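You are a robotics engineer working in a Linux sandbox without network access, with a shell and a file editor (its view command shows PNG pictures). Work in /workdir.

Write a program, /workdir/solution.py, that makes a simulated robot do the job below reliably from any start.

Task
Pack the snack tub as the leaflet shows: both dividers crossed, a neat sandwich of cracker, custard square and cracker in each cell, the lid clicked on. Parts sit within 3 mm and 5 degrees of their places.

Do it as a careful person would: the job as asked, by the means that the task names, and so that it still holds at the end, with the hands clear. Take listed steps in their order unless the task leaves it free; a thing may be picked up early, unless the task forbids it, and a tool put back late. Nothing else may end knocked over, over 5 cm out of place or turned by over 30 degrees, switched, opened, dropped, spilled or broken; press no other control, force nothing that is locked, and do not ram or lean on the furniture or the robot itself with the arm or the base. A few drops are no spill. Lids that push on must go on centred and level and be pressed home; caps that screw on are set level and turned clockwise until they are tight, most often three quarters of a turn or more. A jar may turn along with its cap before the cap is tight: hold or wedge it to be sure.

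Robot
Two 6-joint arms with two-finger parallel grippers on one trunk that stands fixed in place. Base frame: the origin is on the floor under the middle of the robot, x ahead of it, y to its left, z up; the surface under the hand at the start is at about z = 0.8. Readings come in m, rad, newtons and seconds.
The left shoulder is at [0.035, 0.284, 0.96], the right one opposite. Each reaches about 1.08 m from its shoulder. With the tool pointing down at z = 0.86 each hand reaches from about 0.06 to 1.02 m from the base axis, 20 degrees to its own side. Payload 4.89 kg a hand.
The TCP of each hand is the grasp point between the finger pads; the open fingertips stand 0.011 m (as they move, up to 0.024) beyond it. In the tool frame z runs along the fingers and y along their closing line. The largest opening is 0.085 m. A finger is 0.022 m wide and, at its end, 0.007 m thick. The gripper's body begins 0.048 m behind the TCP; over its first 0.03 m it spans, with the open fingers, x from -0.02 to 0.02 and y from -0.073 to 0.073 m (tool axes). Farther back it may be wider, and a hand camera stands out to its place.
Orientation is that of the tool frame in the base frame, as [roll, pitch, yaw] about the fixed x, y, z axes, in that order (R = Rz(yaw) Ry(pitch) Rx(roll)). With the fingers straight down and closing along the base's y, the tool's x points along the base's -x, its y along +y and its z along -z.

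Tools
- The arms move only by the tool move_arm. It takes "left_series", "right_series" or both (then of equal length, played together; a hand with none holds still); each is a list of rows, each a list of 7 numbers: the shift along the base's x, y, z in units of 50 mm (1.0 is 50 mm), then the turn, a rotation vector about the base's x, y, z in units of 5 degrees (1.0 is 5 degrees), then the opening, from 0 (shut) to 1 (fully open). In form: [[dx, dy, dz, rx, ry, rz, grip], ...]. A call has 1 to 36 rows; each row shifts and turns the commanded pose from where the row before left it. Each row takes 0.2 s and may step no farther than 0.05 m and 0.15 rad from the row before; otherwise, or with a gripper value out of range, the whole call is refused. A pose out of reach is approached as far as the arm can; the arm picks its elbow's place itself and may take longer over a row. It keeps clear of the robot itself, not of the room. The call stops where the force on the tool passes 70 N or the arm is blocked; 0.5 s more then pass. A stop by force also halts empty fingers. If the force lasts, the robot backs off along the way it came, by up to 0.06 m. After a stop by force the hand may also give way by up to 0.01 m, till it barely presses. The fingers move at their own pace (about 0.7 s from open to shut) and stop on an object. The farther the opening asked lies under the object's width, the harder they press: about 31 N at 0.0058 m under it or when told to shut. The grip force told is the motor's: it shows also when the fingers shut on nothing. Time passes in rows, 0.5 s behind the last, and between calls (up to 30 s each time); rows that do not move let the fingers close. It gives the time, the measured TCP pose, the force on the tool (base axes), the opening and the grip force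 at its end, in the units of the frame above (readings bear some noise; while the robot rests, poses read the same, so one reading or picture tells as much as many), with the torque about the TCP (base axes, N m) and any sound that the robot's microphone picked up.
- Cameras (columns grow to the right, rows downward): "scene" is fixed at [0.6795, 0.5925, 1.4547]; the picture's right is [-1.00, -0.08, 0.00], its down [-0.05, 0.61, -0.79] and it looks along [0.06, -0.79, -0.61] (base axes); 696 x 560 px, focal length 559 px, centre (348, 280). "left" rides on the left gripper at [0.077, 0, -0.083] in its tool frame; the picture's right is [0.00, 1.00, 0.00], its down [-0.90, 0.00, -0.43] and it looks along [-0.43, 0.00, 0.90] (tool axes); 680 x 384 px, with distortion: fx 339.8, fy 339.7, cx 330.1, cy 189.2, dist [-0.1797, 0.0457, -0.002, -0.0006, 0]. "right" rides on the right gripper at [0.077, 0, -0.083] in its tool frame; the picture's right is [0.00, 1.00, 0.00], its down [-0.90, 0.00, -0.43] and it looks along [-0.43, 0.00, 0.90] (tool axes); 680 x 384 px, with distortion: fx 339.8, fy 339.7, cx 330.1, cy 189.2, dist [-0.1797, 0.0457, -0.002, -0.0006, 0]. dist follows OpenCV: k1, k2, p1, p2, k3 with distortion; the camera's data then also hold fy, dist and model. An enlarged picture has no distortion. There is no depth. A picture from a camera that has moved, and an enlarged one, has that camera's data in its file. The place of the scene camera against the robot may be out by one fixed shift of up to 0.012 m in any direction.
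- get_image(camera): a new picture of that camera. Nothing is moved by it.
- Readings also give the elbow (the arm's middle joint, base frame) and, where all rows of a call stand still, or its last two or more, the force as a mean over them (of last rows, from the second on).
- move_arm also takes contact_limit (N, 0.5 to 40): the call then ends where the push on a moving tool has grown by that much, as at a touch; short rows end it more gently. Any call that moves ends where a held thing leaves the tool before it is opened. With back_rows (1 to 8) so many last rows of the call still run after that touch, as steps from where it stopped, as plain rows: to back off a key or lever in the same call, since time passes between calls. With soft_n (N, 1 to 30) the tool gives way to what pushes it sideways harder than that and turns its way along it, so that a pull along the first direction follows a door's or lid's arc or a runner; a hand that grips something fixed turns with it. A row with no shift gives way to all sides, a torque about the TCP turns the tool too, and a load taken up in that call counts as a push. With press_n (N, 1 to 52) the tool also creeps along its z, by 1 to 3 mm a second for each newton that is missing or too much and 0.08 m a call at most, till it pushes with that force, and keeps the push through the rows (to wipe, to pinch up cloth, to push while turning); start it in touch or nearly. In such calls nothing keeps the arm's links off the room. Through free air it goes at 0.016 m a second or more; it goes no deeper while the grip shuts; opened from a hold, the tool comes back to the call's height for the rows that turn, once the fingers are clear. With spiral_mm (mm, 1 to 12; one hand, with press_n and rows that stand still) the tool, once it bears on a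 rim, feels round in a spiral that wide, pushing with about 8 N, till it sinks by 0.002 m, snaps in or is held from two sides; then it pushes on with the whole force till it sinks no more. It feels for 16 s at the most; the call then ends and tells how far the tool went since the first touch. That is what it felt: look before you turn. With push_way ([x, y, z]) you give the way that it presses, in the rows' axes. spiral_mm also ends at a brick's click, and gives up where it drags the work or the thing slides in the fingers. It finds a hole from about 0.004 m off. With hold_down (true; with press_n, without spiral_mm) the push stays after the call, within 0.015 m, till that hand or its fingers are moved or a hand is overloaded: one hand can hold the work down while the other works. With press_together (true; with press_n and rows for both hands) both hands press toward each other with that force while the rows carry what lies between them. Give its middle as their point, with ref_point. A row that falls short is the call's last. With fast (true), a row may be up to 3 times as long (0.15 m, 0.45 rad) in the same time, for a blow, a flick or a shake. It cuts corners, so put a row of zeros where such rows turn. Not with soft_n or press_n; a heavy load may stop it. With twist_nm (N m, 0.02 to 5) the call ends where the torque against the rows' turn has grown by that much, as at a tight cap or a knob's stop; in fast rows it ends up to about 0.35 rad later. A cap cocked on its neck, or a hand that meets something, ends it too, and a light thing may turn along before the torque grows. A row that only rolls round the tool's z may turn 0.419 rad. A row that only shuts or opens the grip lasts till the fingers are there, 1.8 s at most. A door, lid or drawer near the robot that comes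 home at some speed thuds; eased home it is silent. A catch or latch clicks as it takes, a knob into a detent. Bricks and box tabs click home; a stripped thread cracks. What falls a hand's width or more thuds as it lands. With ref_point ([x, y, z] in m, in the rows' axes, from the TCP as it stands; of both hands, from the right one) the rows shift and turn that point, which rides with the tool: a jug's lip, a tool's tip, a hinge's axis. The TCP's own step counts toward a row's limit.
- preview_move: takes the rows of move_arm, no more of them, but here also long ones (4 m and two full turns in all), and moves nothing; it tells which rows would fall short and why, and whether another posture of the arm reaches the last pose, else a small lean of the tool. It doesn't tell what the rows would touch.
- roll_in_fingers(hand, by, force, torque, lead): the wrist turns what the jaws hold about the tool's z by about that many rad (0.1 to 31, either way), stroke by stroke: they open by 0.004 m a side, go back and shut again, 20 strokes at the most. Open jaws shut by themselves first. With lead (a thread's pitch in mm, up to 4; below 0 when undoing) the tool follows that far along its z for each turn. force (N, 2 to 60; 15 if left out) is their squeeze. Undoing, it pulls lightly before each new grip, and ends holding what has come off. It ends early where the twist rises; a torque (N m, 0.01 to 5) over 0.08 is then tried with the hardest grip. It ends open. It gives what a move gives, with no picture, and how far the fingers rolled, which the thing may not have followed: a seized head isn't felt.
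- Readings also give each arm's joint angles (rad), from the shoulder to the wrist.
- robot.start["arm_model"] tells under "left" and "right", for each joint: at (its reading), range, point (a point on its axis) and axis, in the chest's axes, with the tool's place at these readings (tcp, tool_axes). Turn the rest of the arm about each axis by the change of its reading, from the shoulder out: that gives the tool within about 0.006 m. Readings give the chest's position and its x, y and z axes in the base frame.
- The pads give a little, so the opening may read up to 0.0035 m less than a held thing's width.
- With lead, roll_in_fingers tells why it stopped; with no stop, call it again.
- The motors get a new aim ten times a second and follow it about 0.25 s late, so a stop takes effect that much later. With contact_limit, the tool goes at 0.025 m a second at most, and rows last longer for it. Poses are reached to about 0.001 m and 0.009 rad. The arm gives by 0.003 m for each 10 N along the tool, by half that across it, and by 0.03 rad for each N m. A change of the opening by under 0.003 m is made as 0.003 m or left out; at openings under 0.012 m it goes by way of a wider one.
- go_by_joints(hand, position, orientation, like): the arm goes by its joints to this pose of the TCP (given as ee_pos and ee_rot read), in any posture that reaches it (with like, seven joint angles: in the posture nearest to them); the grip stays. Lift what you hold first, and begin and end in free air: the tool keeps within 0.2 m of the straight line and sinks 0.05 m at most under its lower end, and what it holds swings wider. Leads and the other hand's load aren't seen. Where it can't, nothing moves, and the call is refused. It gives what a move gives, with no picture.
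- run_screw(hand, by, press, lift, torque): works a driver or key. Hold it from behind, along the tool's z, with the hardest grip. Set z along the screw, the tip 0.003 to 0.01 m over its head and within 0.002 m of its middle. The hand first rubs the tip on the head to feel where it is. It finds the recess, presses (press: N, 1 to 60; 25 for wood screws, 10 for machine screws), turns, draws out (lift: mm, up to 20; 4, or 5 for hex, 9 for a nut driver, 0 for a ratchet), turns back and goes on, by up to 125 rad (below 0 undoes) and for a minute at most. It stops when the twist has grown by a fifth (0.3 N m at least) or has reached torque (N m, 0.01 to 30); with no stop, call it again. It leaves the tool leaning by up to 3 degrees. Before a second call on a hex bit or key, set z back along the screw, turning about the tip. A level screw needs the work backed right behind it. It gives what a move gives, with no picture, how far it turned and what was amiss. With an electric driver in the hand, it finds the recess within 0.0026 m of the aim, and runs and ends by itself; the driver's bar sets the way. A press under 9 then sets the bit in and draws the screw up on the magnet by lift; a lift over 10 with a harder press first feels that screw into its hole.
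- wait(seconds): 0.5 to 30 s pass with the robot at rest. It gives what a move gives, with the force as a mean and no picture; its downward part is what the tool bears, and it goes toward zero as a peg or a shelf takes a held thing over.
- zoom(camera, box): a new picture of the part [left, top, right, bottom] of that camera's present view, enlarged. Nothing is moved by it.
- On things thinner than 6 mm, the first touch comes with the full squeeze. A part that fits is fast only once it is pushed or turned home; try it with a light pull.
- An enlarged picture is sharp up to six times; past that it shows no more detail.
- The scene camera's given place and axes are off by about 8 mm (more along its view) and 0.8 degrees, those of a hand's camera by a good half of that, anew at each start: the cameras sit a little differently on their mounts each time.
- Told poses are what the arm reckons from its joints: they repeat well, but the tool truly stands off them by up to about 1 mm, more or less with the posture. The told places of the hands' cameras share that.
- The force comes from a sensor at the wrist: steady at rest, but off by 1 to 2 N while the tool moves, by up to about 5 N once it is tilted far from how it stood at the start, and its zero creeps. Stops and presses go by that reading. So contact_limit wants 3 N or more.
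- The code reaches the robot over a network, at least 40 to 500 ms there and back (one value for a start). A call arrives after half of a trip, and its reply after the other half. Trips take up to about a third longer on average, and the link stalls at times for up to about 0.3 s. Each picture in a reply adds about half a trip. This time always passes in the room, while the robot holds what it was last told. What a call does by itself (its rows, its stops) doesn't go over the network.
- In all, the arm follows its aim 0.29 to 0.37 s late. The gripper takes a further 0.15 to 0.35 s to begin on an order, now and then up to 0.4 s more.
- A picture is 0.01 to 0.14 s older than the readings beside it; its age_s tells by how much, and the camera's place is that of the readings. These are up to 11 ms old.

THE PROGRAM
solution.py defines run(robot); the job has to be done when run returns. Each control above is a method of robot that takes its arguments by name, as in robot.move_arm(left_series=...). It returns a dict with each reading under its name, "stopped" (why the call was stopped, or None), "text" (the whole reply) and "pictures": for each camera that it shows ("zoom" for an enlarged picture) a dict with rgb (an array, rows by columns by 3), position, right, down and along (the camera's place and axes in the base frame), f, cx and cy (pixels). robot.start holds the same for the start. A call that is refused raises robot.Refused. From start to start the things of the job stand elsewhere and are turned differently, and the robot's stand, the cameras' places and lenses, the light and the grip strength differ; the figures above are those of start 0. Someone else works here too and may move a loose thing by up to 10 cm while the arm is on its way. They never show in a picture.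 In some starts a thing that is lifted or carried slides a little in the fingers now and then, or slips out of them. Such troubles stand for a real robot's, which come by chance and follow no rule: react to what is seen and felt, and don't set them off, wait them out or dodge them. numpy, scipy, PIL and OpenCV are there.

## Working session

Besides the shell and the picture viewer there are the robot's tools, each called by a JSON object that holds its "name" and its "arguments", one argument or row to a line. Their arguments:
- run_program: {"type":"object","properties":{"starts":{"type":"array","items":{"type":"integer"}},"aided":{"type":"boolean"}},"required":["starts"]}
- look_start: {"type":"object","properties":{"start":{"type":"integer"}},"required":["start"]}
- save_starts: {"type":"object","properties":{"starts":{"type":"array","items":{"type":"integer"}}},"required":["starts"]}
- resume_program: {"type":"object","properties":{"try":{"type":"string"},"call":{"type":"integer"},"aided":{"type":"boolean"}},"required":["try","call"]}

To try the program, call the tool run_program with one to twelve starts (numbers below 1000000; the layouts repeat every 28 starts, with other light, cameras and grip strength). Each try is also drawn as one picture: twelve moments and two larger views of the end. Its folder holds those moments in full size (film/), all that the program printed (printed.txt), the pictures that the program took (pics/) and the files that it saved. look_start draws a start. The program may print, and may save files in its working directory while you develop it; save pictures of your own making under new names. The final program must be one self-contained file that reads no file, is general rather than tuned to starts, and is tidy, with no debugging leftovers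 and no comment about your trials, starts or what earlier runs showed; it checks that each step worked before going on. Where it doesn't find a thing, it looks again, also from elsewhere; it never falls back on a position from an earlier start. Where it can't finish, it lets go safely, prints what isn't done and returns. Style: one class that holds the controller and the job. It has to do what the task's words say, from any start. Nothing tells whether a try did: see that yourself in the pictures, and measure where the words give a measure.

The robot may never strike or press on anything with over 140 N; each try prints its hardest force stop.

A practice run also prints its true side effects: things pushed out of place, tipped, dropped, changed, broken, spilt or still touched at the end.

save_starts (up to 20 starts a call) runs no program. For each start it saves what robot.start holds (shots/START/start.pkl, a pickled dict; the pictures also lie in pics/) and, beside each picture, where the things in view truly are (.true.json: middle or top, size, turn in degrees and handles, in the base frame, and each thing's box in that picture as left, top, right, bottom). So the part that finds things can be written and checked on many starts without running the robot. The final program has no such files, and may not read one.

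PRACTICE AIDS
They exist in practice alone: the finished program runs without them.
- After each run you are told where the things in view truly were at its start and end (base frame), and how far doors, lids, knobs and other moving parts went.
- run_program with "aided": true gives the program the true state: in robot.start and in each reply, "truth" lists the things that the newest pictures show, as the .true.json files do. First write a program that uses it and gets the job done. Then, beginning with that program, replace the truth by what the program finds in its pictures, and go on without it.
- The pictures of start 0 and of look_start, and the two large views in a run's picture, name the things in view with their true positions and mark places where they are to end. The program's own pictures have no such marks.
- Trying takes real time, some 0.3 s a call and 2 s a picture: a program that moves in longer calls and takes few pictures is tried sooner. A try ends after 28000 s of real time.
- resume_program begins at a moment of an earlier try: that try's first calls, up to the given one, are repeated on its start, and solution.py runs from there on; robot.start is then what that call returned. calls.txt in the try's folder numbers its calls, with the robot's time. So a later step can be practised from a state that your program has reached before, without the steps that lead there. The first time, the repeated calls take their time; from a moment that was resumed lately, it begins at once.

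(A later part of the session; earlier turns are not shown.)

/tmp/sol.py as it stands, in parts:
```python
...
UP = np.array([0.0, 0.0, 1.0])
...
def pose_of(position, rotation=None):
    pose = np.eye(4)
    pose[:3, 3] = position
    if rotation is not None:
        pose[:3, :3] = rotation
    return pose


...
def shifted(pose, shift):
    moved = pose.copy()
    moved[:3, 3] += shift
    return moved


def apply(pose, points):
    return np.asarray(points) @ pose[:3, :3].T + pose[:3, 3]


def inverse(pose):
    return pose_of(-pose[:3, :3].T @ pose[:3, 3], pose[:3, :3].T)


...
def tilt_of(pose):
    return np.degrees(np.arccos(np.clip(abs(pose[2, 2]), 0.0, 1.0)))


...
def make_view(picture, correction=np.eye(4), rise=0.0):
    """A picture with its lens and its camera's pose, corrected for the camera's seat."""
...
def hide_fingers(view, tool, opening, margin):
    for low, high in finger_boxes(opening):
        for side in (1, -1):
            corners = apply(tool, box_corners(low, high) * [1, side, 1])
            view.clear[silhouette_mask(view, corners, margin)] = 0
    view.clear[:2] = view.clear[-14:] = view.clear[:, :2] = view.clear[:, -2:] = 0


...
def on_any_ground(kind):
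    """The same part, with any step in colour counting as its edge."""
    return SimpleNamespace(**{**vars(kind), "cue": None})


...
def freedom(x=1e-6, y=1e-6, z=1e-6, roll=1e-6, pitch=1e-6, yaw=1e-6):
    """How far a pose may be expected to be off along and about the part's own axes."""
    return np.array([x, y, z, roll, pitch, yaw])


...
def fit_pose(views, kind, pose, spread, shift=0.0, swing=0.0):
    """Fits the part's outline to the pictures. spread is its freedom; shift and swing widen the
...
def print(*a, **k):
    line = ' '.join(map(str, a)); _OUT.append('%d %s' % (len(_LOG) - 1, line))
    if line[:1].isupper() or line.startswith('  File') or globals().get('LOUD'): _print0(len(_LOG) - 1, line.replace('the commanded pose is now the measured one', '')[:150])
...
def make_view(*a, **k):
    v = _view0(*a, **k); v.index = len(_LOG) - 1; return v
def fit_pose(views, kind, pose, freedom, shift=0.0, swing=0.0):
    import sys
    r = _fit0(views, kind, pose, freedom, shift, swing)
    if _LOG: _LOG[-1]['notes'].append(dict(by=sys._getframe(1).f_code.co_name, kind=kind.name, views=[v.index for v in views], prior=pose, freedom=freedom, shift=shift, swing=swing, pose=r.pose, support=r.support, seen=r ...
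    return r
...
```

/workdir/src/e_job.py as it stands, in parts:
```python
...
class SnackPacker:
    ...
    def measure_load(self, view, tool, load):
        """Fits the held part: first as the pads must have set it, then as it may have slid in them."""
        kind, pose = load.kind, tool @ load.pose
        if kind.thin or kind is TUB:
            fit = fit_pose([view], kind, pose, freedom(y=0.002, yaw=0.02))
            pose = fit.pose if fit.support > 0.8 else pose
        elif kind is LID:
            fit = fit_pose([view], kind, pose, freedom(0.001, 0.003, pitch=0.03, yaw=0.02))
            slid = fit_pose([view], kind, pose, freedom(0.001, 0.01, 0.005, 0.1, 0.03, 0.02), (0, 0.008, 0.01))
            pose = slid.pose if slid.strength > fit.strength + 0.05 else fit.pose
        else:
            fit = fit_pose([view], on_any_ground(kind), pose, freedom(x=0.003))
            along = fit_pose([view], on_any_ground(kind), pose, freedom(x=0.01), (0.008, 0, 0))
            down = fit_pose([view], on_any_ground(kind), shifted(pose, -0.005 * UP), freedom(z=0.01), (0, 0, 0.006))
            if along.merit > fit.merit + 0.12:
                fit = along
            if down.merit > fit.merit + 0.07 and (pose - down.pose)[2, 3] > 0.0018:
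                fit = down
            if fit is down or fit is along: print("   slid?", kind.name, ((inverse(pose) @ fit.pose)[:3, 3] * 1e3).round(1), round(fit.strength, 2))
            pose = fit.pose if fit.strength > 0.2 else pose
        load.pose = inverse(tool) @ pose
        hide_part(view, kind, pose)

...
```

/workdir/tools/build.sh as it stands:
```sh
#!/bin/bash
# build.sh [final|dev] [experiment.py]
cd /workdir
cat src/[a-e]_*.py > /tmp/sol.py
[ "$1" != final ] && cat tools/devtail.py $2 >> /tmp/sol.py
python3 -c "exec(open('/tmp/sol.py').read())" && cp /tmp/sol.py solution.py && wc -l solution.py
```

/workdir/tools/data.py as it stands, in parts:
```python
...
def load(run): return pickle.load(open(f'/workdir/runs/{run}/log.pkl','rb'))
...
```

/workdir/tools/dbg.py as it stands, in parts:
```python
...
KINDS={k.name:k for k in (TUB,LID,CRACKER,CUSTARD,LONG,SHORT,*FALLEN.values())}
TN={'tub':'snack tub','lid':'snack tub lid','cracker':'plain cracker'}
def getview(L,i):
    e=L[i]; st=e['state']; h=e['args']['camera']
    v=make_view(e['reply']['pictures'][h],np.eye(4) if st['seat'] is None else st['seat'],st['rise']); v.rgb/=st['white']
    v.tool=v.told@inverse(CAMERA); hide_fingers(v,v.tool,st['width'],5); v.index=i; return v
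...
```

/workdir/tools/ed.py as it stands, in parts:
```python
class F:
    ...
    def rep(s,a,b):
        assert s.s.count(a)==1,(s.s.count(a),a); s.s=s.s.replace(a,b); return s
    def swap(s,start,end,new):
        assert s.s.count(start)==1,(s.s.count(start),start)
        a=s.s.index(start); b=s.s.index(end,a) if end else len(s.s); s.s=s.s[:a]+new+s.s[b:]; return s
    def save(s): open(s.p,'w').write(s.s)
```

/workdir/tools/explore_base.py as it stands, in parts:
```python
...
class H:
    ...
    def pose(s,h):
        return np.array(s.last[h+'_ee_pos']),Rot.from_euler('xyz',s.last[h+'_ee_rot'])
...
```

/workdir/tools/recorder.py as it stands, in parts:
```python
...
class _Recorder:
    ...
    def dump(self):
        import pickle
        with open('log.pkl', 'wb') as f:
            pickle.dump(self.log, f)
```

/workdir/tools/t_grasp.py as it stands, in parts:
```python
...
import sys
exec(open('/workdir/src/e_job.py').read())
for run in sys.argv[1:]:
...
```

View /workdir/view/a.png

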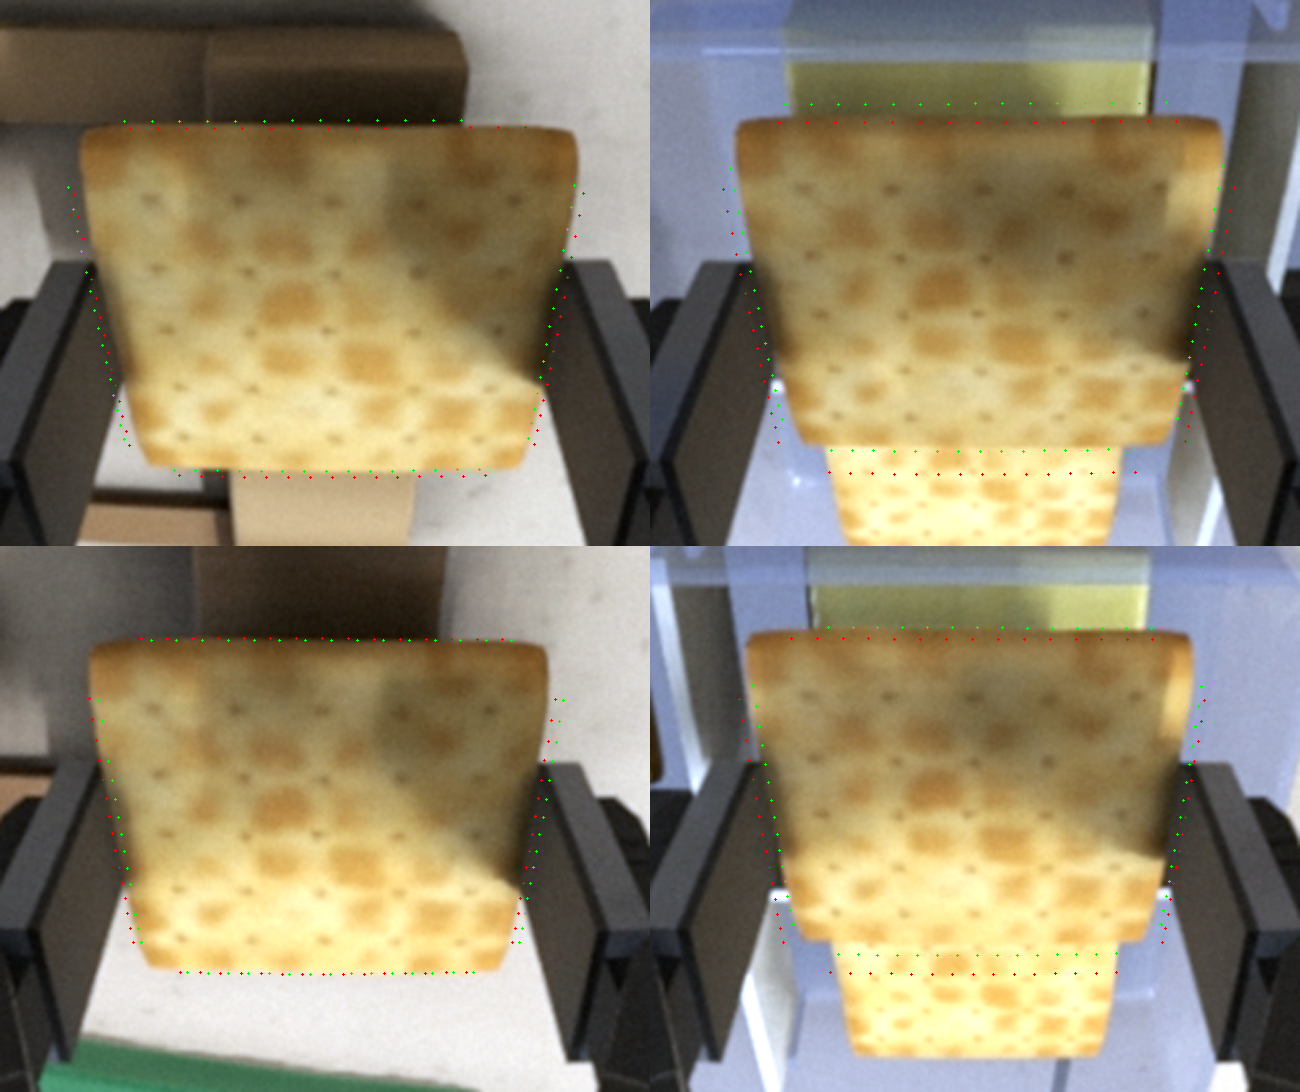

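```bash
cd /workdir/tools; ls ../runs | wc -l; du -sh ../runs; cat > t_slide.py <<'E'
"""held food: cache every look with a load, with the true pose in the tool frame"""
from dbg import *
import glob,os,pickle
out=[]
for p in sorted(glob.glob('../runs/0[2-4]*/log.pkl')):
    run=p.split('/')[2]
    try: L=load(run)
    except Exception as e: continue
    first=None
    for i,e in enumerate(L):
        st=e.get('state')
        if not st: continue
        if not st['load'] or st['load'][0] not in ('cracker','custard square'): first=None; continue
        N=[n for n in e['notes'] if n['by']=='measure_load']
        T=[t for t in (e['reply'].get('truth') or []) if t['name']==TN.get(st['load'][0],st['load'][0])]
        if not N or not T: continue
        v=getview(L,i)
        T=min(T,key=lambda t:np.linalg.norm((np.array(t['centre'])-N[0]['prior'][:3,3])*[1,1,2]))
        local=apply(inverse(v.tool),T['centre'])
        if 'pick' in e['stack'] or first is None: first=(local,inverse(v.tool)@N[0]['prior'])
        d=(local-first[0])*1e3
        out.append(dict(run=run,i=i,kind=st['load'][0],local=local,d=d,T=T,prior=N[0]['prior'],first=first[1],tool=v.tool,stack=e['stack'],pic=e['reply']['pictures'][e['args']['camera']],state=st))
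        if np.linalg.norm(d)>2.3: print(run,i,st['load'][0],e['stack'][-2],d.round(1),'tilt',T['tilt'],'lean',round(tilt_of(v.tool)),'est',((st['load'][1][:3,3]-local)*1e3).round(1))
print(len(out)); pickle.dump(out,open('/tmp/held.pkl','wb'))
E
timeout 560 python3 t_slide.py | tail -60
```

```text
109
17G	../runs
026_start4 504 custard square _look [ 0.7 -1.6  3.8] tilt 0 lean 0 est [-0.5  0.9 -0.1]
026_start4 506 custard square _look [ 0.6 -1.4  3.7] tilt 0 lean 0 est [-0.5  0.6  0. ]
038_start43 486 custard square _look [ 0.4 -0.7  6.6] tilt 0 lean 5 est [1.2 1.1 0.4]
038_start43 488 custard square _look [ 0.3 -0.5  7.2] tilt 0 lean 5 est [ 1.2  0.9 -0.2]
038_start43 649 custard square _look [-74.6  -0.5  40.9] tilt 0 lean 0 est [ 74.2   1.6 -20.8]
038_start43 651 custard square _look [-74.6  -0.7  61.9] tilt 0 lean 0 est [ 82.    1.8 -41.9]
038_start43 653 custard square _look [-65.1   0.4  61.9] tilt 0 lean 0 est [ 81.3   0.7 -41.9]
038_start43 655 custard square _look [-57.5   0.1  61.3] tilt 0 lean 0 est [ 83.5   1.  -41.3]
038_start43 657 custard square _look [-47.3   0.   61.4] tilt 0 lean 0 est [ 82.2   1.1 -41.3]
038_start43 659 custard square _look [-38.5  -0.1  61.7] tilt 0 lean 0 est [ 80.6   1.2 -41.6]
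038_start43 661 custard square _look [-31.2  -1.2  61.2] tilt 0 lean 0 est [ 79.9   2.3 -41.1]
038_start43 663 custard square _look [-25.7   0.7  62.6] tilt 0 lean 0 est [ 80.7   0.4 -42.5]
038_start43 774 custard square _look [-71.7   0.3  41.3] tilt 0 lean 0 est [ 73.1  -0.3 -20.2]
038_start43 776 custard square _look [-72.2  -0.2  63. ] tilt 0 lean 0 est [ 82.5   0.1 -41.9]
038_start43 778 custard square _look [-64.1  -1.1  61.6] tilt 0 lean 0 est [ 85.2   1.  -40.4]
038_start43 780 custard square _look [-53.4   0.   63.2] tilt 0 lean 0 est [ 83.3  -0.1 -42.1]
038_start43 782 custard square _look [-44.3   0.2  61.9] tilt 0 lean 0 est [ 81.1  -0.3 -40.8]
038_start43 784 custard square _look [-37.4  -0.7  62.9] tilt 0 lean 0 est [ 80.5   0.6 -41.7]
038_start43 786 custard square _look [-30.5   0.3  62.8] tilt 0 lean 0 est [ 78.8  -0.3 -41.7]
038_start43 788 custard square _look [-25.2  -0.3  63.1] tilt 0 lean 0 est [ 76.2   0.3 -42. ]
038_start49 681 cracker _look [-0.6 -0.1  4.6] tilt 0 lean 0 est [ 2.6 -0.5 -3.5]
038_start49 683 cracker _look [-0.4 -0.2  4.5] tilt 0 lean 0 est [ 2.4 -0.4 -3.4]
038_start49 685 cracker _look [ 0.2 -0.5  4.7] tilt 0 lean 0 est [ 1.9 -0.1 -3.6]
046_start0 388 cracker _look [0.3 0.2 3.3] tilt 3 lean 5 est [ 0.5 -0.2 -3.2]
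046_start0 390 cracker _look [ 0.6 -0.   3.4] tilt 3 lean 5 est [0.6 0.  1. ]
046_start0 392 cracker _look [0.  0.1 3.4] tilt 3 lean 5 est [ 1.1 -0.1  0.9]
046_start2 442 cracker _look [-0.7  1.   3.1] tilt 0 lean 5 est [-0.1  0.  -0.9]
046_start2 444 cracker _look [-0.8  1.   2.6] tilt 0 lean 5 est [-0.1  0.  -0.3]
046_start2 828 cracker _look [0.4 0.5 3.8] tilt 2 lean 5 est [ 7.1  0.4 -5.3]
046_start2 830 cracker _look [0.9 0.9 3.8] tilt 2 lean 5 est [ 5.5 -0.  -5.3]
046_start2 832 cracker _look [0.9 0.7 3.7] tilt 2 lean 5 est [ 5.3  0.2 -5.1]
046_start2 836 cracker _look [0.4 0.7 2.4] tilt 7 lean 5 est [-0.3  0.2 -3.2]
046_start2 885 cracker _look [0.1 0.4 2.7] tilt 2 lean 5 est [-0.4  0.6 -3.4]
046_start2 887 cracker _look [0.1 0.2 2.6] tilt 2 lean 5 est [ 0.3  0.8 -3.3]
046_start4 728 custard square _look [-0.2 -0.5  5. ] tilt 1 lean 0 est [-0.3  0.6 -0.4]
046_start4 730 custard square _look [ 0.1 -0.6  5.2] tilt 1 lean 0 est [-0.7  0.7 -0.6]
046_start4 732 custard square _look [-0.1 -0.6  5.1] tilt 1 lean 0 est [-0.5  0.7 -0.5]
046_start7 876 cracker _look [-0.2 -0.5  4.5] tilt 3 lean 5 est [ 8.  -0.7 -5.4]
046_start7 878 cracker _look [-0.2 -0.7  4.6] tilt 3 lean 5 est [ 7.6 -0.5 -5.5]
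986
```

```bash
cd /workdir/tools; cat > t_held.py <<'E'
from dbg import *
import pickle,sys
H=pickle.load(open('/tmp/held.pkl','rb'))
def view_of(h):
    st=h['state']; v=make_view(h['pic'],st['seat'],st['rise']); v.rgb/=st['white']; hide_fingers(v,h['tool'],st['width'],5); return v
def old(view,kind,pose,tool):
    fit = fit_pose([view], on_any_ground(kind), pose, freedom(x=0.003))
    along = fit_pose([view], on_any_ground(kind), pose, freedom(x=0.01), (0.008, 0, 0))
    down = fit_pose([view], on_any_ground(kind), shifted(pose, -0.005 * UP), freedom(z=0.01), (0, 0, 0.006))
    if along.merit > fit.merit + 0.12: fit = along
    if down.merit > fit.merit + 0.07 and (pose - down.pose)[2, 3] > 0.0018: fit = down
    return fit.pose if fit.strength > 0.2 else pose
def new(view,kind,pose,tool,margin=0.07,sx=0.001):
    plain=on_any_ground(kind)
    fit = fit_pose([view], plain, pose, freedom(x=sx))
    slid = max((fit_pose([view], plain, shifted(pose, -sag * UP), freedom(z=0.002, pitch=0.04)) for sag in (0.0025, 0.0045, 0.007)), key=lambda f: f.merit)
    if slid.merit > fit.merit + margin and (pose - slid.pose)[2, 3] > 0.0018: return pose_of(slid.pose[:3,3],pose[:3,:3])
    return fit.pose if fit.strength > 0.2 else pose
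V=dict(old=old,new=new,new3=lambda *a:new(*a,sx=0.003),new03=lambda *a:new(*a,sx=0.0003))
exec(open('/tmp/variants.py').read()) if len(sys.argv)>1 else None
for name,f in V.items():
    R=[]; key=None
    for h in H:
        if np.linalg.norm(h['d'])>15: continue
        k=(h['run'],h['first'].tobytes())
        if k!=key: key,load=k,h['first']
        kind=KINDS[h['kind']]
        load=inverse(h['tool'])@f(view_of(h),kind,h['tool']@load,h['tool'])
        e=(load[:3,3]-h['local'])*1e3; R.append(e)
        if abs(e[0])>2.2 or abs(e[2])>2.6: print('   ',name,h['run'],h['i'],h['kind'][:4],e.round(1),h['d'].round(1)[2],end=';')
    R=np.array(R); print('\n',name,len(R),'mean',R.mean(0).round(2),'sd',R.std(0).round(2),'max',abs(R).max(0).round(1))
E
time python3 t_held.py
```

```text
    old 037_start1 870 cust [ 2.3  0.2 -0.4] 0.2;    old 038_start49 867 crac [-2.3 -0.3  0.4] -0.2;    old 046_start0 388 crac [ 0.5 -0.2 -3.2] 3.3;    old 046_start2 828 crac [ 7.1  0.4 -5.3] 3.8;    old 046_start2 830 crac [ 5.5 -0.  -5.3] 3.8;    old 046_start2 832 crac [ 5.3  0.2 -5.1] 3.7;    old 046_start2 836 crac [-0.3  0.2 -3.2] 2.4;    old 046_start2 885 crac [-0.4  0.6 -3.4] 2.7;    old 046_start2 887 crac [ 0.3  0.8 -3.3] 2.6;    old 046_start7 876 crac [ 8.  -0.7 -5.4] 4.5;    old 046_start7 878 crac [ 7.6 -0.5 -5.5] 4.6;
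 old 970 mean [0.05 0.04 0.08] sd [0.92 0.48 0.84] max [8.  1.4 5.5]
    new 028_start4 808 cust [-0.1  0.3  2.6] 0.0;    new 036_start4 204 cust [-0.3  0.8  2.7] 0.0;    new 037_start1 870 cust [ 2.3  0.2 -0.4] 0.2;    new 038_start44 574 cust [-0.1 -0.4  2.8] 0.0;    new 038_start48 745 crac [-2.5 -0.4  1.2] -0.4;    new 038_start48 747 crac [-2.6 -0.3  1.2] -0.6;
 new 970 mean [-0.    0.04  0.15] sd [0.79 0.48 0.76] max [2.6 1.4 2.8]
    new3 028_start4 808 cust [-0.1  0.3  2.6] 0.0;    new3 036_start4 204 cust [-0.3  0.8  2.7] 0.0;    new3 037_start1 870 cust [ 2.3  0.2 -0.4] 0.2;    new3 038_start44 574 cust [-0.1 -0.4  2.8] 0.0;    new3 038_start48 747 crac [-0.8 -0.3  5. ] -0.6;    new3 038_start48 749 crac [-1.4  0.1  5. ] -0.1;    new3 038_start49 867 crac [-2.3 -0.3  0.4] -0.2;
 new3 970 mean [0.   0.04 0.15] sd [0.79 0.48 0.79] max [2.3 1.4 5. ]
    new03 028_start4 658 crac [-2.2  0.8  1.5] 0.0;    new03 028_start4 808 cust [-0.1  0.3  2.6] 0.0;    new03 036_start4 204 cust [-0.3  0.8  2.7] 0.0;    new03 037_start12 1037 cust [-1.9 -0.5  3.1] 0.0;    new03 037_start12 1144 crac [-2.3 -0.8  1.2] 0.1;    new03 038_start44 574 cust [-0.1 -0.4  2.8] 0.0;    new03 038_start48 749 crac [4.4 0.1 8.4] -0.1;    new03 038_start49 867 crac [-0.1 -0.3  4.9] -0.2;    new03 038_start49 869 crac [ 0.3 -0.3  4.8] -0.2;    new03 046_start7 993 crac [-0.8 -0.1  3.3] 0.0;
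 new03 970 mean [-0.01  0.04  0.21] sd [0.76 0.48 0.83] max [4.4 1.4 8.4]
real	2m12.506s
user	2m11.422s
sys	0m0.502s
```

```bash
cd /workdir/tools; cat > /tmp/e10.py <<'E'
from ed import F
F('e_job.py').swap('''            fit = fit_pose([view], on_any_ground(kind), pose, freedom(x=0.003))
''','''        load.pose = inverse(tool) @ pose
''','''            fit = fit_pose([view], on_any_ground(kind), pose, freedom(x=0.001))
            slid = max((fit_pose([view], on_any_ground(kind), shifted(pose, -sag * UP), freedom(z=0.002, pitch=0.04))
                        for sag in (0.0025, 0.0045, 0.007)), key=lambda fit: fit.merit)
            if slid.merit > fit.merit + 0.07 and (pose - slid.pose)[2, 3] > 0.0018:
                print("   slid?", kind.name, ((inverse(pose) @ slid.pose)[:3, 3] * 1e3).round(1), round(slid.strength, 2))
                pose = pose_of(slid.pose[:3, 3], pose[:3, :3])
            elif fit.strength > 0.2:
                pose = fit.pose
''').save()
E
cat ed.py; PYTHONPATH=. python3 /tmp/e10.py; grep -n "def measure_load" -A26 ../src/e_job.py | tail -16; grep " off \|pressed\|weight\|caught\|touch" ../runs/046_start10/out.txt | cut -c1-140; python3 - <<'E'
from dbg import *
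L=load('046_start10')
for i in range(700,len(L)):
    T=L[i]['reply'].get('truth') or []
    if 'state' in L[i]:
        tb=[t for t in T if t['name']=='snack tub']
        if tb: print(i,L[i]['stack'][-2:-1],L[i]['stack'][-3],tb[0]['centre'],tb[0]['yaw'],[t['centre'][:2] for t in T if t['name']=='plain cracker' and abs(t['centre'][2]-0.807)<0.003])
E
```

```text
class F:
    def __init__(s,p): s.p='/workdir/src/'+p; s.s=open(s.p).read()
    def rep(s,a,b):
        assert s.s.count(a)==1,(s.s.count(a),a); s.s=s.s.replace(a,b); return s
    def swap(s,start,end,new):
        assert s.s.count(start)==1,(s.s.count(start),start)
        a=s.s.index(start); b=s.s.index(end,a) if end else len(s.s); s.s=s.s[:a]+new+s.s[b:]; return s
    def save(s): open(s.p,'w').write(s.s)
159-            fit = fit_pose([view], on_any_ground(kind), pose, freedom(x=0.001))
160-            slid = max((fit_pose([view], on_any_ground(kind), shifted(pose, -sag * UP), freedom(z=0.002, pitch=0.04))
161-                        for sag in (0.0025, 0.0045, 0.007)), key=lambda fit: fit.merit)
162-            if slid.merit > fit.merit + 0.07 and (pose - slid.pose)[2, 3] > 0.0018:
163-                print("   slid?", kind.name, ((inverse(pose) @ slid.pose)[:3, 3] * 1e3).round(1), round(slid.strength, 2))
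164-                pose = pose_of(slid.pose[:3, 3], pose[:3, :3])
165-            elif fit.strength > 0.2:
166-                pose = fit.pose
167-        load.pose = inverse(tool) @ pose
168-        hide_part(view, kind, pose)
169-
170-    def look_round(self, hand, target, distance, slanted=False):
171-        """Two views of a point from opposite sides, as steep as the arm's reach allows, or three slanted ones."""
172-        heading = np.degrees(np.arctan2(*(target - ARM_BASE[hand])[1::-1]))
173-        if not self.hands[hand].load:
174-            self.hands[hand].opening = MAX_OPENING
219 long divider [0. 0.] off [-0.   0.1  0.6] -0.3 0.4 tub moved [-0.1  0. ]
319   caught at 0.0145 3.1 -0.06 [0. 0. 0.]
326   caught at 0.0145 2.6 -0.041 [0. 1. 1.]
358 short divider [0. 0.] off [-0.  -0.8  0.3] 0.0 0.2 tub moved [-0.8 -0.2]
385    touch None 0.0045
392 cracker [-0.0485  0.036 ] off [-1.3  0.6 -0.1] 0.3 0.0 tub moved [-0.2 -0.1]
422    touch None 0.0037
429 cracker [0.0485 0.036 ] off [-0.4 -0.1  0.1] 0.4 0.0 tub moved [1.  0.1]
457    touch None 0.0036
464 cracker [-0.0485 -0.036 ] off [ 0.1 -0.6  0.8] -0.1 0.0 tub moved [-0.1  0.1]
493    touch None 0.0035
500 cracker [ 0.0485 -0.036 ] off [-0.6  0.4 -0.1] 0.5 0.0 tub moved [ 0.1 -0.1]
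541    touch None -0.0004
548 custard square [-0.0485  0.036 ] off [-0.2  0.2 -0.1] 0.3 0.0 tub moved [-0.2  0.1]
583    touch None 0.0002
590 custard square [0.0485 0.036 ] off [-0.4 -0.1 -0.1] 0.3 0.0 tub moved [ 0.2 -0. ]
626    touch None -0.0001
633 custard square [-0.0485 -0.036 ] off [-0.6  0.3  0.7] 0.1 0.0 tub moved [-0.  0.]
666    touch None 0.0003
673 custard square [ 0.0485 -0.036 ] off [-0.   1.  -0.1] -0.3 0.0 tub moved [-0.2  0. ]
705    touch None 0.0003
712 cracker [-0.0485  0.036 ] off [-1.   0.  -1.6] -0.3 0.0 tub moved [ 0.1 -0. ]
744    touch None 0.0002
751 cracker [0.0485 0.036 ] off [ 0.5  0.  -0.6] 0.1 0.0 tub moved [-0.  -0.1]
785    touch None 0.0004
792 cracker [-0.0485 -0.036 ] off [-0.7 -0.4  0.1] 0.0 0.0 tub moved [-0.1  0.1]
822    touch None -0.0003
829 cracker [ 0.0485 -0.036 ] off [-0.7  0.6 -1. ] 0.1 0.0 tub moved [ 0.1 -0.1]
895    pressed 20.98 snap
897    weight 3.58
905 Lid off [1.4 0.9 0.9] 0.0
710 ['_look'] look_round [0.866, -0.168, 0.823] -93.0 [[0.827, -0.214], [0.899, -0.218], [0.832, -0.118], [0.903, -0.121]]
712 ['_look'] look_round [0.866, -0.168, 0.823] -93.0 [[0.827, -0.214], [0.899, -0.218], [0.832, -0.118], [0.903, -0.121]]
714 ['_look'] look_round [0.866, -0.168, 0.823] -93.0 [[0.827, -0.214], [0.899, -0.218], [0.832, -0.118], [0.903, -0.121]]
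716 ['_look'] look_round [0.866, -0.168, 0.823] -93.0 [[0.827, -0.214], [0.899, -0.218], [0.832, -0.118], [0.903, -0.121]]
718 ['_look'] pick [0.866, -0.168, 0.823] -93.0 [[0.827, -0.214], [0.899, -0.218], [0.832, -0.118], [0.903, -0.121]]
720 ['_look'] pick [0.866, -0.168, 0.823] -93.0 [[0.827, -0.214], [0.899, -0.218], [0.832, -0.118], [0.903, -0.121]]
727 ['_look'] pick [0.866, -0.168, 0.823] -93.0 [[0.827, -0.214], [0.899, -0.218], [0.832, -0.118], [0.903, -0.121]]
730 ['_look'] line_up [0.866, -0.168, 0.823] -93.0 [[0.827, -0.214], [0.899, -0.218], [0.832, -0.118], [0.903, -0.121]]
732 ['_look'] line_up [0.866, -0.168, 0.823] -93.0 [[0.827, -0.214], [0.899, -0.218], [0.832, -0.118], [0.903, -0.121]]
749 ['_look'] look_round [0.866, -0.168, 0.823] -93.0 [[0.827, -0.214], [0.899, -0.218], [0.832, -0.118], [0.903, -0.121]]
751 ['_look'] look_round [0.866, -0.168, 0.823] -93.0 [[0.827, -0.214], [0.899, -0.218], [0.832, -0.118], [0.903, -0.121]]
753 ['_look'] look_round [0.866, -0.168, 0.823] -93.0 [[0.827, -0.214], [0.899, -0.218], [0.832, -0.118], [0.903, -0.121]]
755 ['_look'] look_round [0.866, -0.168, 0.823] -93.0 [[0.827, -0.214], [0.899, -0.218], [0.832, -0.118], [0.903, -0.121]]
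757 ['_look'] pick [0.866, -0.168, 0.823] -93.0 [[0.827, -0.214], [0.899, -0.218], [0.832, -0.118], [0.903, -0.121]]
759 ['_look'] pick [0.866, -0.168, 0.823] -93.0 [[0.827, -0.214], [0.899, -0.218], [0.832, -0.118], [0.903, -0.121]]
766 ['_look'] pick [0.866, -0.168, 0.823] -93.0 [[0.827, -0.214], [0.899, -0.218], [0.832, -0.118], [0.903, -0.121]]
769 ['_look'] line_up [0.866, -0.168, 0.823] -93.0 [[0.827, -0.214], [0.899, -0.218], [0.832, -0.118], [0.903, -0.121]]
771 ['_look'] line_up [0.866, -0.168, 0.823] -93.0 [[0.827, -0.214], [0.899, -0.218], [0.832, -0.118], [0.903, -0.121]]
773 ['_look'] line_up [0.866, -0.168, 0.823] -93.0 [[0.827, -0.214], [0.899, -0.218], [0.832, -0.118], [0.903, -0.121]]
790 ['_look'] look_round [0.866, -0.168, 0.823] -93.0 [[0.827, -0.214], [0.899, -0.218], [0.832, -0.118], [0.903, -0.121]]
792 ['_look'] look_round [0.866, -0.168, 0.823] -93.0 [[0.827, -0.214], [0.899, -0.218], [0.832, -0.118], [0.903, -0.121]]
794 ['_look'] look_round [0.866, -0.168, 0.823] -93.0 [[0.827, -0.214], [0.899, -0.218], [0.832, -0.118], [0.903, -0.121]]
796 ['_look'] look_round [0.866, -0.168, 0.823] -93.0 [[0.827, -0.214], [0.899, -0.218], [0.832, -0.118], [0.903, -0.121]]
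798 ['_look'] pick [0.866, -0.168, 0.823] -93.0 [[0.827, -0.214], [0.899, -0.218], [0.832, -0.118], [0.903, -0.121]]
800 ['_look'] pick [0.866, -0.168, 0.823] -93.0 [[0.827, -0.214], [0.899, -0.218], [0.832, -0.118], [0.903, -0.121]]
807 ['_look'] pick [0.866, -0.168, 0.823] -93.0 [[0.827, -0.214], [0.899, -0.218], [0.832, -0.118], [0.903, -0.121]]
810 ['_look'] line_up [0.866, -0.168, 0.823] -93.0 [[0.827, -0.214], [0.899, -0.218], [0.832, -0.118], [0.903, -0.121]]
827 ['_look'] look_round [0.866, -0.168, 0.823] -93.0 [[0.827, -0.214], [0.899, -0.218], [0.832, -0.118], [0.903, -0.121]]
829 ['_look'] look_round [0.866, -0.168, 0.823] -93.0 [[0.827, -0.214], [0.899, -0.218], [0.832, -0.118], [0.903, -0.121]]
832 ['_look'] look_round [0.866, -0.168, 0.823] -93.0 [[0.827, -0.214], [0.899, -0.218], [0.832, -0.118], [0.903, -0.121]]
834 ['_look'] look_round [0.866, -0.168, 0.823] -93.0 [[0.827, -0.214], [0.899, -0.218], [0.832, -0.118], [0.903, -0.121]]
836 ['_look'] pick [0.866, -0.168, 0.823] -93.0 [[0.827, -0.214], [0.899, -0.218], [0.832, -0.118], [0.903, -0.121]]
838 ['_look'] pick [0.866, -0.168, 0.823] -93.0 [[0.827, -0.214], [0.899, -0.218], [0.832, -0.118], [0.903, -0.121]]
845 ['_look'] pick [0.866, -0.168, 0.823] -93.0 [[0.827, -0.214], [0.899, -0.218], [0.832, -0.118], [0.903, -0.121]]
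847 ['_look'] set_down [0.866, -0.168, 0.823] -93.0 [[0.827, -0.214], [0.899, -0.218], [0.832, -0.118], [0.903, -0.121]]
854 ['_look'] look_round [0.866, -0.168, 0.823] -93.0 [[0.827, -0.214], [0.899, -0.218], [0.832, -0.118], [0.903, -0.121]]
856 ['_look'] look_round [0.866, -0.168, 0.823] -93.0 [[0.827, -0.214], [0.899, -0.218], [0.832, -0.118], [0.903, -0.121]]
858 ['_look'] pick [0.866, -0.168, 0.823] -93.0 [[0.827, -0.214], [0.899, -0.218], [0.832, -0.118], [0.903, -0.121]]
860 ['_look'] pick [0.866, -0.168, 0.823] -93.0 [[0.827, -0.214], [0.899, -0.218], [0.832, -0.118], [0.903, -0.121]]
867 ['_look'] pick [0.866, -0.168, 0.823] -93.0 [[0.827, -0.214], [0.899, -0.218], [0.832, -0.118], [0.903, -0.121]]
869 ['_look'] close_lid [0.866, -0.168, 0.823] -93.0 [[0.827, -0.214], [0.899, -0.218], [0.832, -0.118], [0.903, -0.121]]
871 ['_look'] close_lid [0.866, -0.168, 0.823] -93.0 [[0.827, -0.214], [0.899, -0.218], [0.832, -0.118], [0.903, -0.121]]
903 ['_look'] look_round [0.867, -0.17, 0.823] -93.0 [[0.827, -0.215], [0.899, -0.219], [0.833, -0.119], [0.903, -0.122]]
905 ['_look'] look_round [0.867, -0.17, 0.823] -93.0 [[0.827, -0.215], [0.899, -0.219], [0.833, -0.119], [0.903, -0.122]]
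```

```bash
cd /workdir/tools; python3 dbg.py 046_start10 list 868 902 | cut -c1-150; cat > t_lid.py <<'E'
"""how far tub and food move while the lid goes on"""
from dbg import *
import glob,os
for run in sorted(os.path.basename(p) for a in sys.argv[1:] for p in glob.glob('../runs/'+a+'*')):
    try: L=load(run)
    except Exception: continue
    I=[i for i,e in enumerate(L) if 'state' in e and 'close_lid' in e['stack']]
    J=[i for i,e in enumerate(L) if 'state' in e and I and i>I[-1]]
    if not J or not L[J[0]]['reply'].get('truth'): continue
    def get(ii):
        T=[t for i in ii for t in L[i]['reply']['truth']]
        return [np.array(t['centre']) for t in T if t['name']=='snack tub'],[np.array(t['centre']) for t in T if t['name'] in('plain cracker','custard square')],[t for t in T if t['name']=='snack tub lid']
    K=[i for i,e in enumerate(L) if 'state' in e and i<=I[-1]][-14:]
    t0,f0,_=get(K); t1,f1,_=get(J[:2]); lid=get(I[-1:])[2]
    f0=f0[::-1]
    d=[f-next(g for g in f0 if np.linalg.norm(g-f)<0.007) for f in f1 if any(np.linalg.norm(g-f)<0.007 for g in f0)]
    N=[n for n in L[I[-1]]['notes'] if n['kind']=='lid']
    print(run,'tub',((t1[0]-t0[-1])*1e3).round(1)[:2],'food',(np.mean(d,0)*1e3).round(1)[:2],len(d),'lid before',((lid[0]['centre']-t0[-1])*1e3).round(1)[:2] if lid else None)
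E
python3 t_lid.py 046 038 037 028
```

```text
868 carry/travel/move 14 [ 0.8667 -0.1692  0.8798] F [-0.3, -0.1, -1.7] w 69.9 24.7N 
869 IMG close_lid/_look
      measure_load lid sup 1.00 str 0.92 seen 0.62 g0.8 [ 0.8659 -0.1678  0.8567] -92.98 err [-0.1  1.2  1.7] y0 t0/0
      measure_load lid sup 1.00 str 0.92 seen 0.62 g0.0 [ 0.8666 -0.1682  0.8554] -92.99 err [0.6 0.8 0.4] y0 t0/0
870 pack/close_lid/move 2 [ 0.8665 -0.1692  0.8819] F [-0.6, -0.2, -1.8] w 69.9 25.0N 
871 IMG close_lid/_look
      measure_load lid sup 1.00 str 0.92 seen 0.62 g0.8 [ 0.8659 -0.1673  0.8586] -92.98 err [-0.1  1.7  1.6] y0 t1/0
      measure_load lid sup 1.00 str 0.92 seen 0.62 g0.0 [ 0.8666 -0.1677  0.8573] -92.99 err [0.6 1.3 0.3] y0 t0/0
872 pack/close_lid/move 2 [ 0.8665 -0.1692  0.8819] F [-0.7, 0.1, -2.0] w 69.9 24.6N 
873 pack/close_lid/feel 5 [ 0.8665 -0.1692  0.8819] F [-0.6, -0.2, -1.6] w 69.9 24.2N 
874 work_in/sink/feel 5 [ 0.8665 -0.1692  0.8819] F [-0.6, 0.3, -2.0] w 69.9 24.4N 
875 work_in/sink/feel 5 [ 0.8665 -0.1692  0.8819] F [-0.6, 0.0, -2.0] w 69.9 24.2N 
876 work_in/sink/feel 5 [ 0.8663 -0.1695  0.8815] F [-0.9, -0.6, -1.8] w 69.9 24.7N 
877 work_in/sink/feel 5 [ 0.8665 -0.1696  0.8801] F [-0.7, -0.4, -1.7] w 69.9 24.6N 
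878 work_in/sink/feel 5 [ 0.8664 -0.1696  0.8791] F [-0.5, -0.7, -1.4] w 69.9 24.8N 
879 work_in/sink/feel 5 [ 0.8665 -0.1695  0.8779] F [-0.1, -0.3, -1.2] w 69.9 24.7N 
880 work_in/sink/feel 5 [ 0.8665 -0.1699  0.8774] F [-0.2, -0.2, -1.9] w 69.9 24.5N 
881 work_in/sink/feel 5 [ 0.8666 -0.1696  0.8764] F [-0.6, -0.5, -0.6] w 69.9 24.7N 
882 work_in/sink/feel 5 [ 0.8667 -0.1694  0.8752] F [-0.4, 0.3, -1.9] w 69.9 24.5N 
883 work_in/sink/feel 5 [ 0.8667 -0.1696  0.8738] F [-0.2, -0.2, -1.5] w 69.9 24.5N 
884 work_in/sink/feel 5 [ 0.8666 -0.1695  0.8726] F [-0.4, -0.7, -1.5] w 69.9 25.1N 
885 work_in/sink/feel 5 [ 0.8666 -0.1695  0.8726] F [-0.5, -0.7, -1.5] w 69.9 25.0N 
886 work_in/sink/feel 5 [ 0.8668 -0.1696  0.8712] F [-0.3, -1.2, -1.4] w 69.9 24.5N 
887 work_in/sink/feel 5 [ 0.8669 -0.1695  0.8707] F [0.2, -0.9, 0.2] w 69.9 24.4N 
888 work_in/sink/feel 5 [ 0.867  -0.1694  0.8705] F [0.0, -0.9, 1.4] w 69.9 24.5N 
889 work_in/sink/feel 5 [ 0.867  -0.1694  0.8705] F [-0.1, -0.8, 1.3] w 69.9 24.6N 
890 pack/close_lid/feel 5 [ 0.8671 -0.1693  0.87  ] F [-1.2, -1.1, 4.5] w 69.9 24.4N 
891 pack/close_lid/feel 5 [ 0.8671 -0.1694  0.8697] F [-1.9, -1.0, 8.7] w 69.9 24.6N 
892 pack/close_lid/feel 5 [ 0.8671 -0.1697  0.8697] F [-1.0, 0.6, 10.5] w 69.9 25.0N 
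893 pack/close_lid/feel 5 [ 0.8673 -0.1696  0.8696] F [-2.4, -1.0, 13.8] w 69.9 24.6N 
894 pack/close_lid/feel 5 [ 0.8673 -0.1694  0.8696] F [-0.9, -1.6, 17.3] w 69.9 25.4N 
895 pack/close_lid/feel 5 [ 0.8672 -0.1693  0.8685] F [-3.8, -1.1, 19.1] w 69.9 24.6N 
896 pack/close_lid/move 6 [ 0.8672 -0.17    0.8697] F [-0.2, -0.3, -5.3] w 69.9 24.6N 
897 pack/close_lid/feel 5 [ 0.8673 -0.1699  0.8702] F [-0.2, -0.4, -5.5] w 69.9 24.4N 
898 pack/close_lid/move 5 [ 0.8672 -0.1696  0.8687] F [-1.6, -1.0, 1.1] w 69.9 24.5N 
899 release/let_go/set_opening 1 [ 0.867  -0.1698  0.8669] F [-0.4, -0.4, -0.9] w 80.0 0.0N 
900 close_lid/release/move 4 [ 0.8671 -0.1699  0.8793] F [-0.8, -0.7, -1.9] w 80.0 0.0N 
901 close_lid/release/move 3 [ 0.867  -0.1698  0.8974] F [-0.5, -0.5, -1.5] w 80.0 0.0N 
028_start4 tub [ 1. -1.] food [ 0.4 -0.1] 24 lid before [ 0. -1.]
037_start1 tub [-1.  0.] food [-0.4 -0.5] 20 lid before [0. 0.]
037_start12 tub [ 0. -1.] food [-0.1 -0.4] 24 lid before [0. 0.]
037_start6 tub [ 0. -1.] food [ 0.2 -0.9] 24 lid before [ 0. -1.]
038_start39 tub [1. 0.] food [0.8 0.3] 24 lid before [0. 0.]
038_start43 tub [0. 1.] food [0.7 1.3] 24 lid before [0. 0.]
038_start44 tub [ 1. -1.] food [0.9 0. ] 24 lid before [1. 0.]
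038_start45 tub [ 1. -1.] food [ 1.  -1.1] 24 lid before [1. 0.]
038_start48 tub [1. 0.] food [0.8 0.1] 24 lid before [1. 0.]
038_start49 tub [1. 0.] food [ 0.9 -0.3] 24 lid before [1. 0.]
038_start51 tub [1. 0.] food [0.9 0.6] 24 lid before [0. 0.]
046_start0 tub [1. 0.] food [0.3 0.2] 24 lid before [1. 0.]
046_start1 tub [ 0. -1.] food [ 0.  -0.8] 20 lid before [0. 1.]
046_start10 tub [ 1. -2.] food [ 0.6 -1. ] 24 lid before [ 0. -1.]
046_start2 tub [1. 1.] food [0.5 0.9] 22 lid before [0. 0.]
046_start4 tub [ 1. -1.] food [ 0.9 -0.5] 24 lid before [1. 0.]
046_start6 tub [-1.  1.] food [-0.7  0.3] 24 lid before [0. 2.]
046_start7 tub [1. 0.] food [0.8 0.6] 24 lid before [0. 0.]
046_start9 tub [ 0. -2.] food [ 0.8 -1.1] 24 lid before [-1. -2.]
```

```bash
cd /workdir/tools; cat > /tmp/e11.py <<'E'
from ed import F
F('e_job.py').rep('slid.pose if slid.strength > fit.strength + 0.05 else fit.pose','slid.pose if slid.merit > fit.merit + 0.05 else fit.pose').save()
E
PYTHONPATH=. python3 /tmp/e11.py; sed "1s/.*/DROP=dict(kinds=('cracker','custard square','lid'),chance=0.35,near=0.5,seed=5)/" x_drop.py > /tmp/x.py; ./build.sh dev /tmp/x.py; df -h /workdir | tail -1
```

```text
1936 solution.py
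/dev/vda        252G   20G   62G  24% /
```

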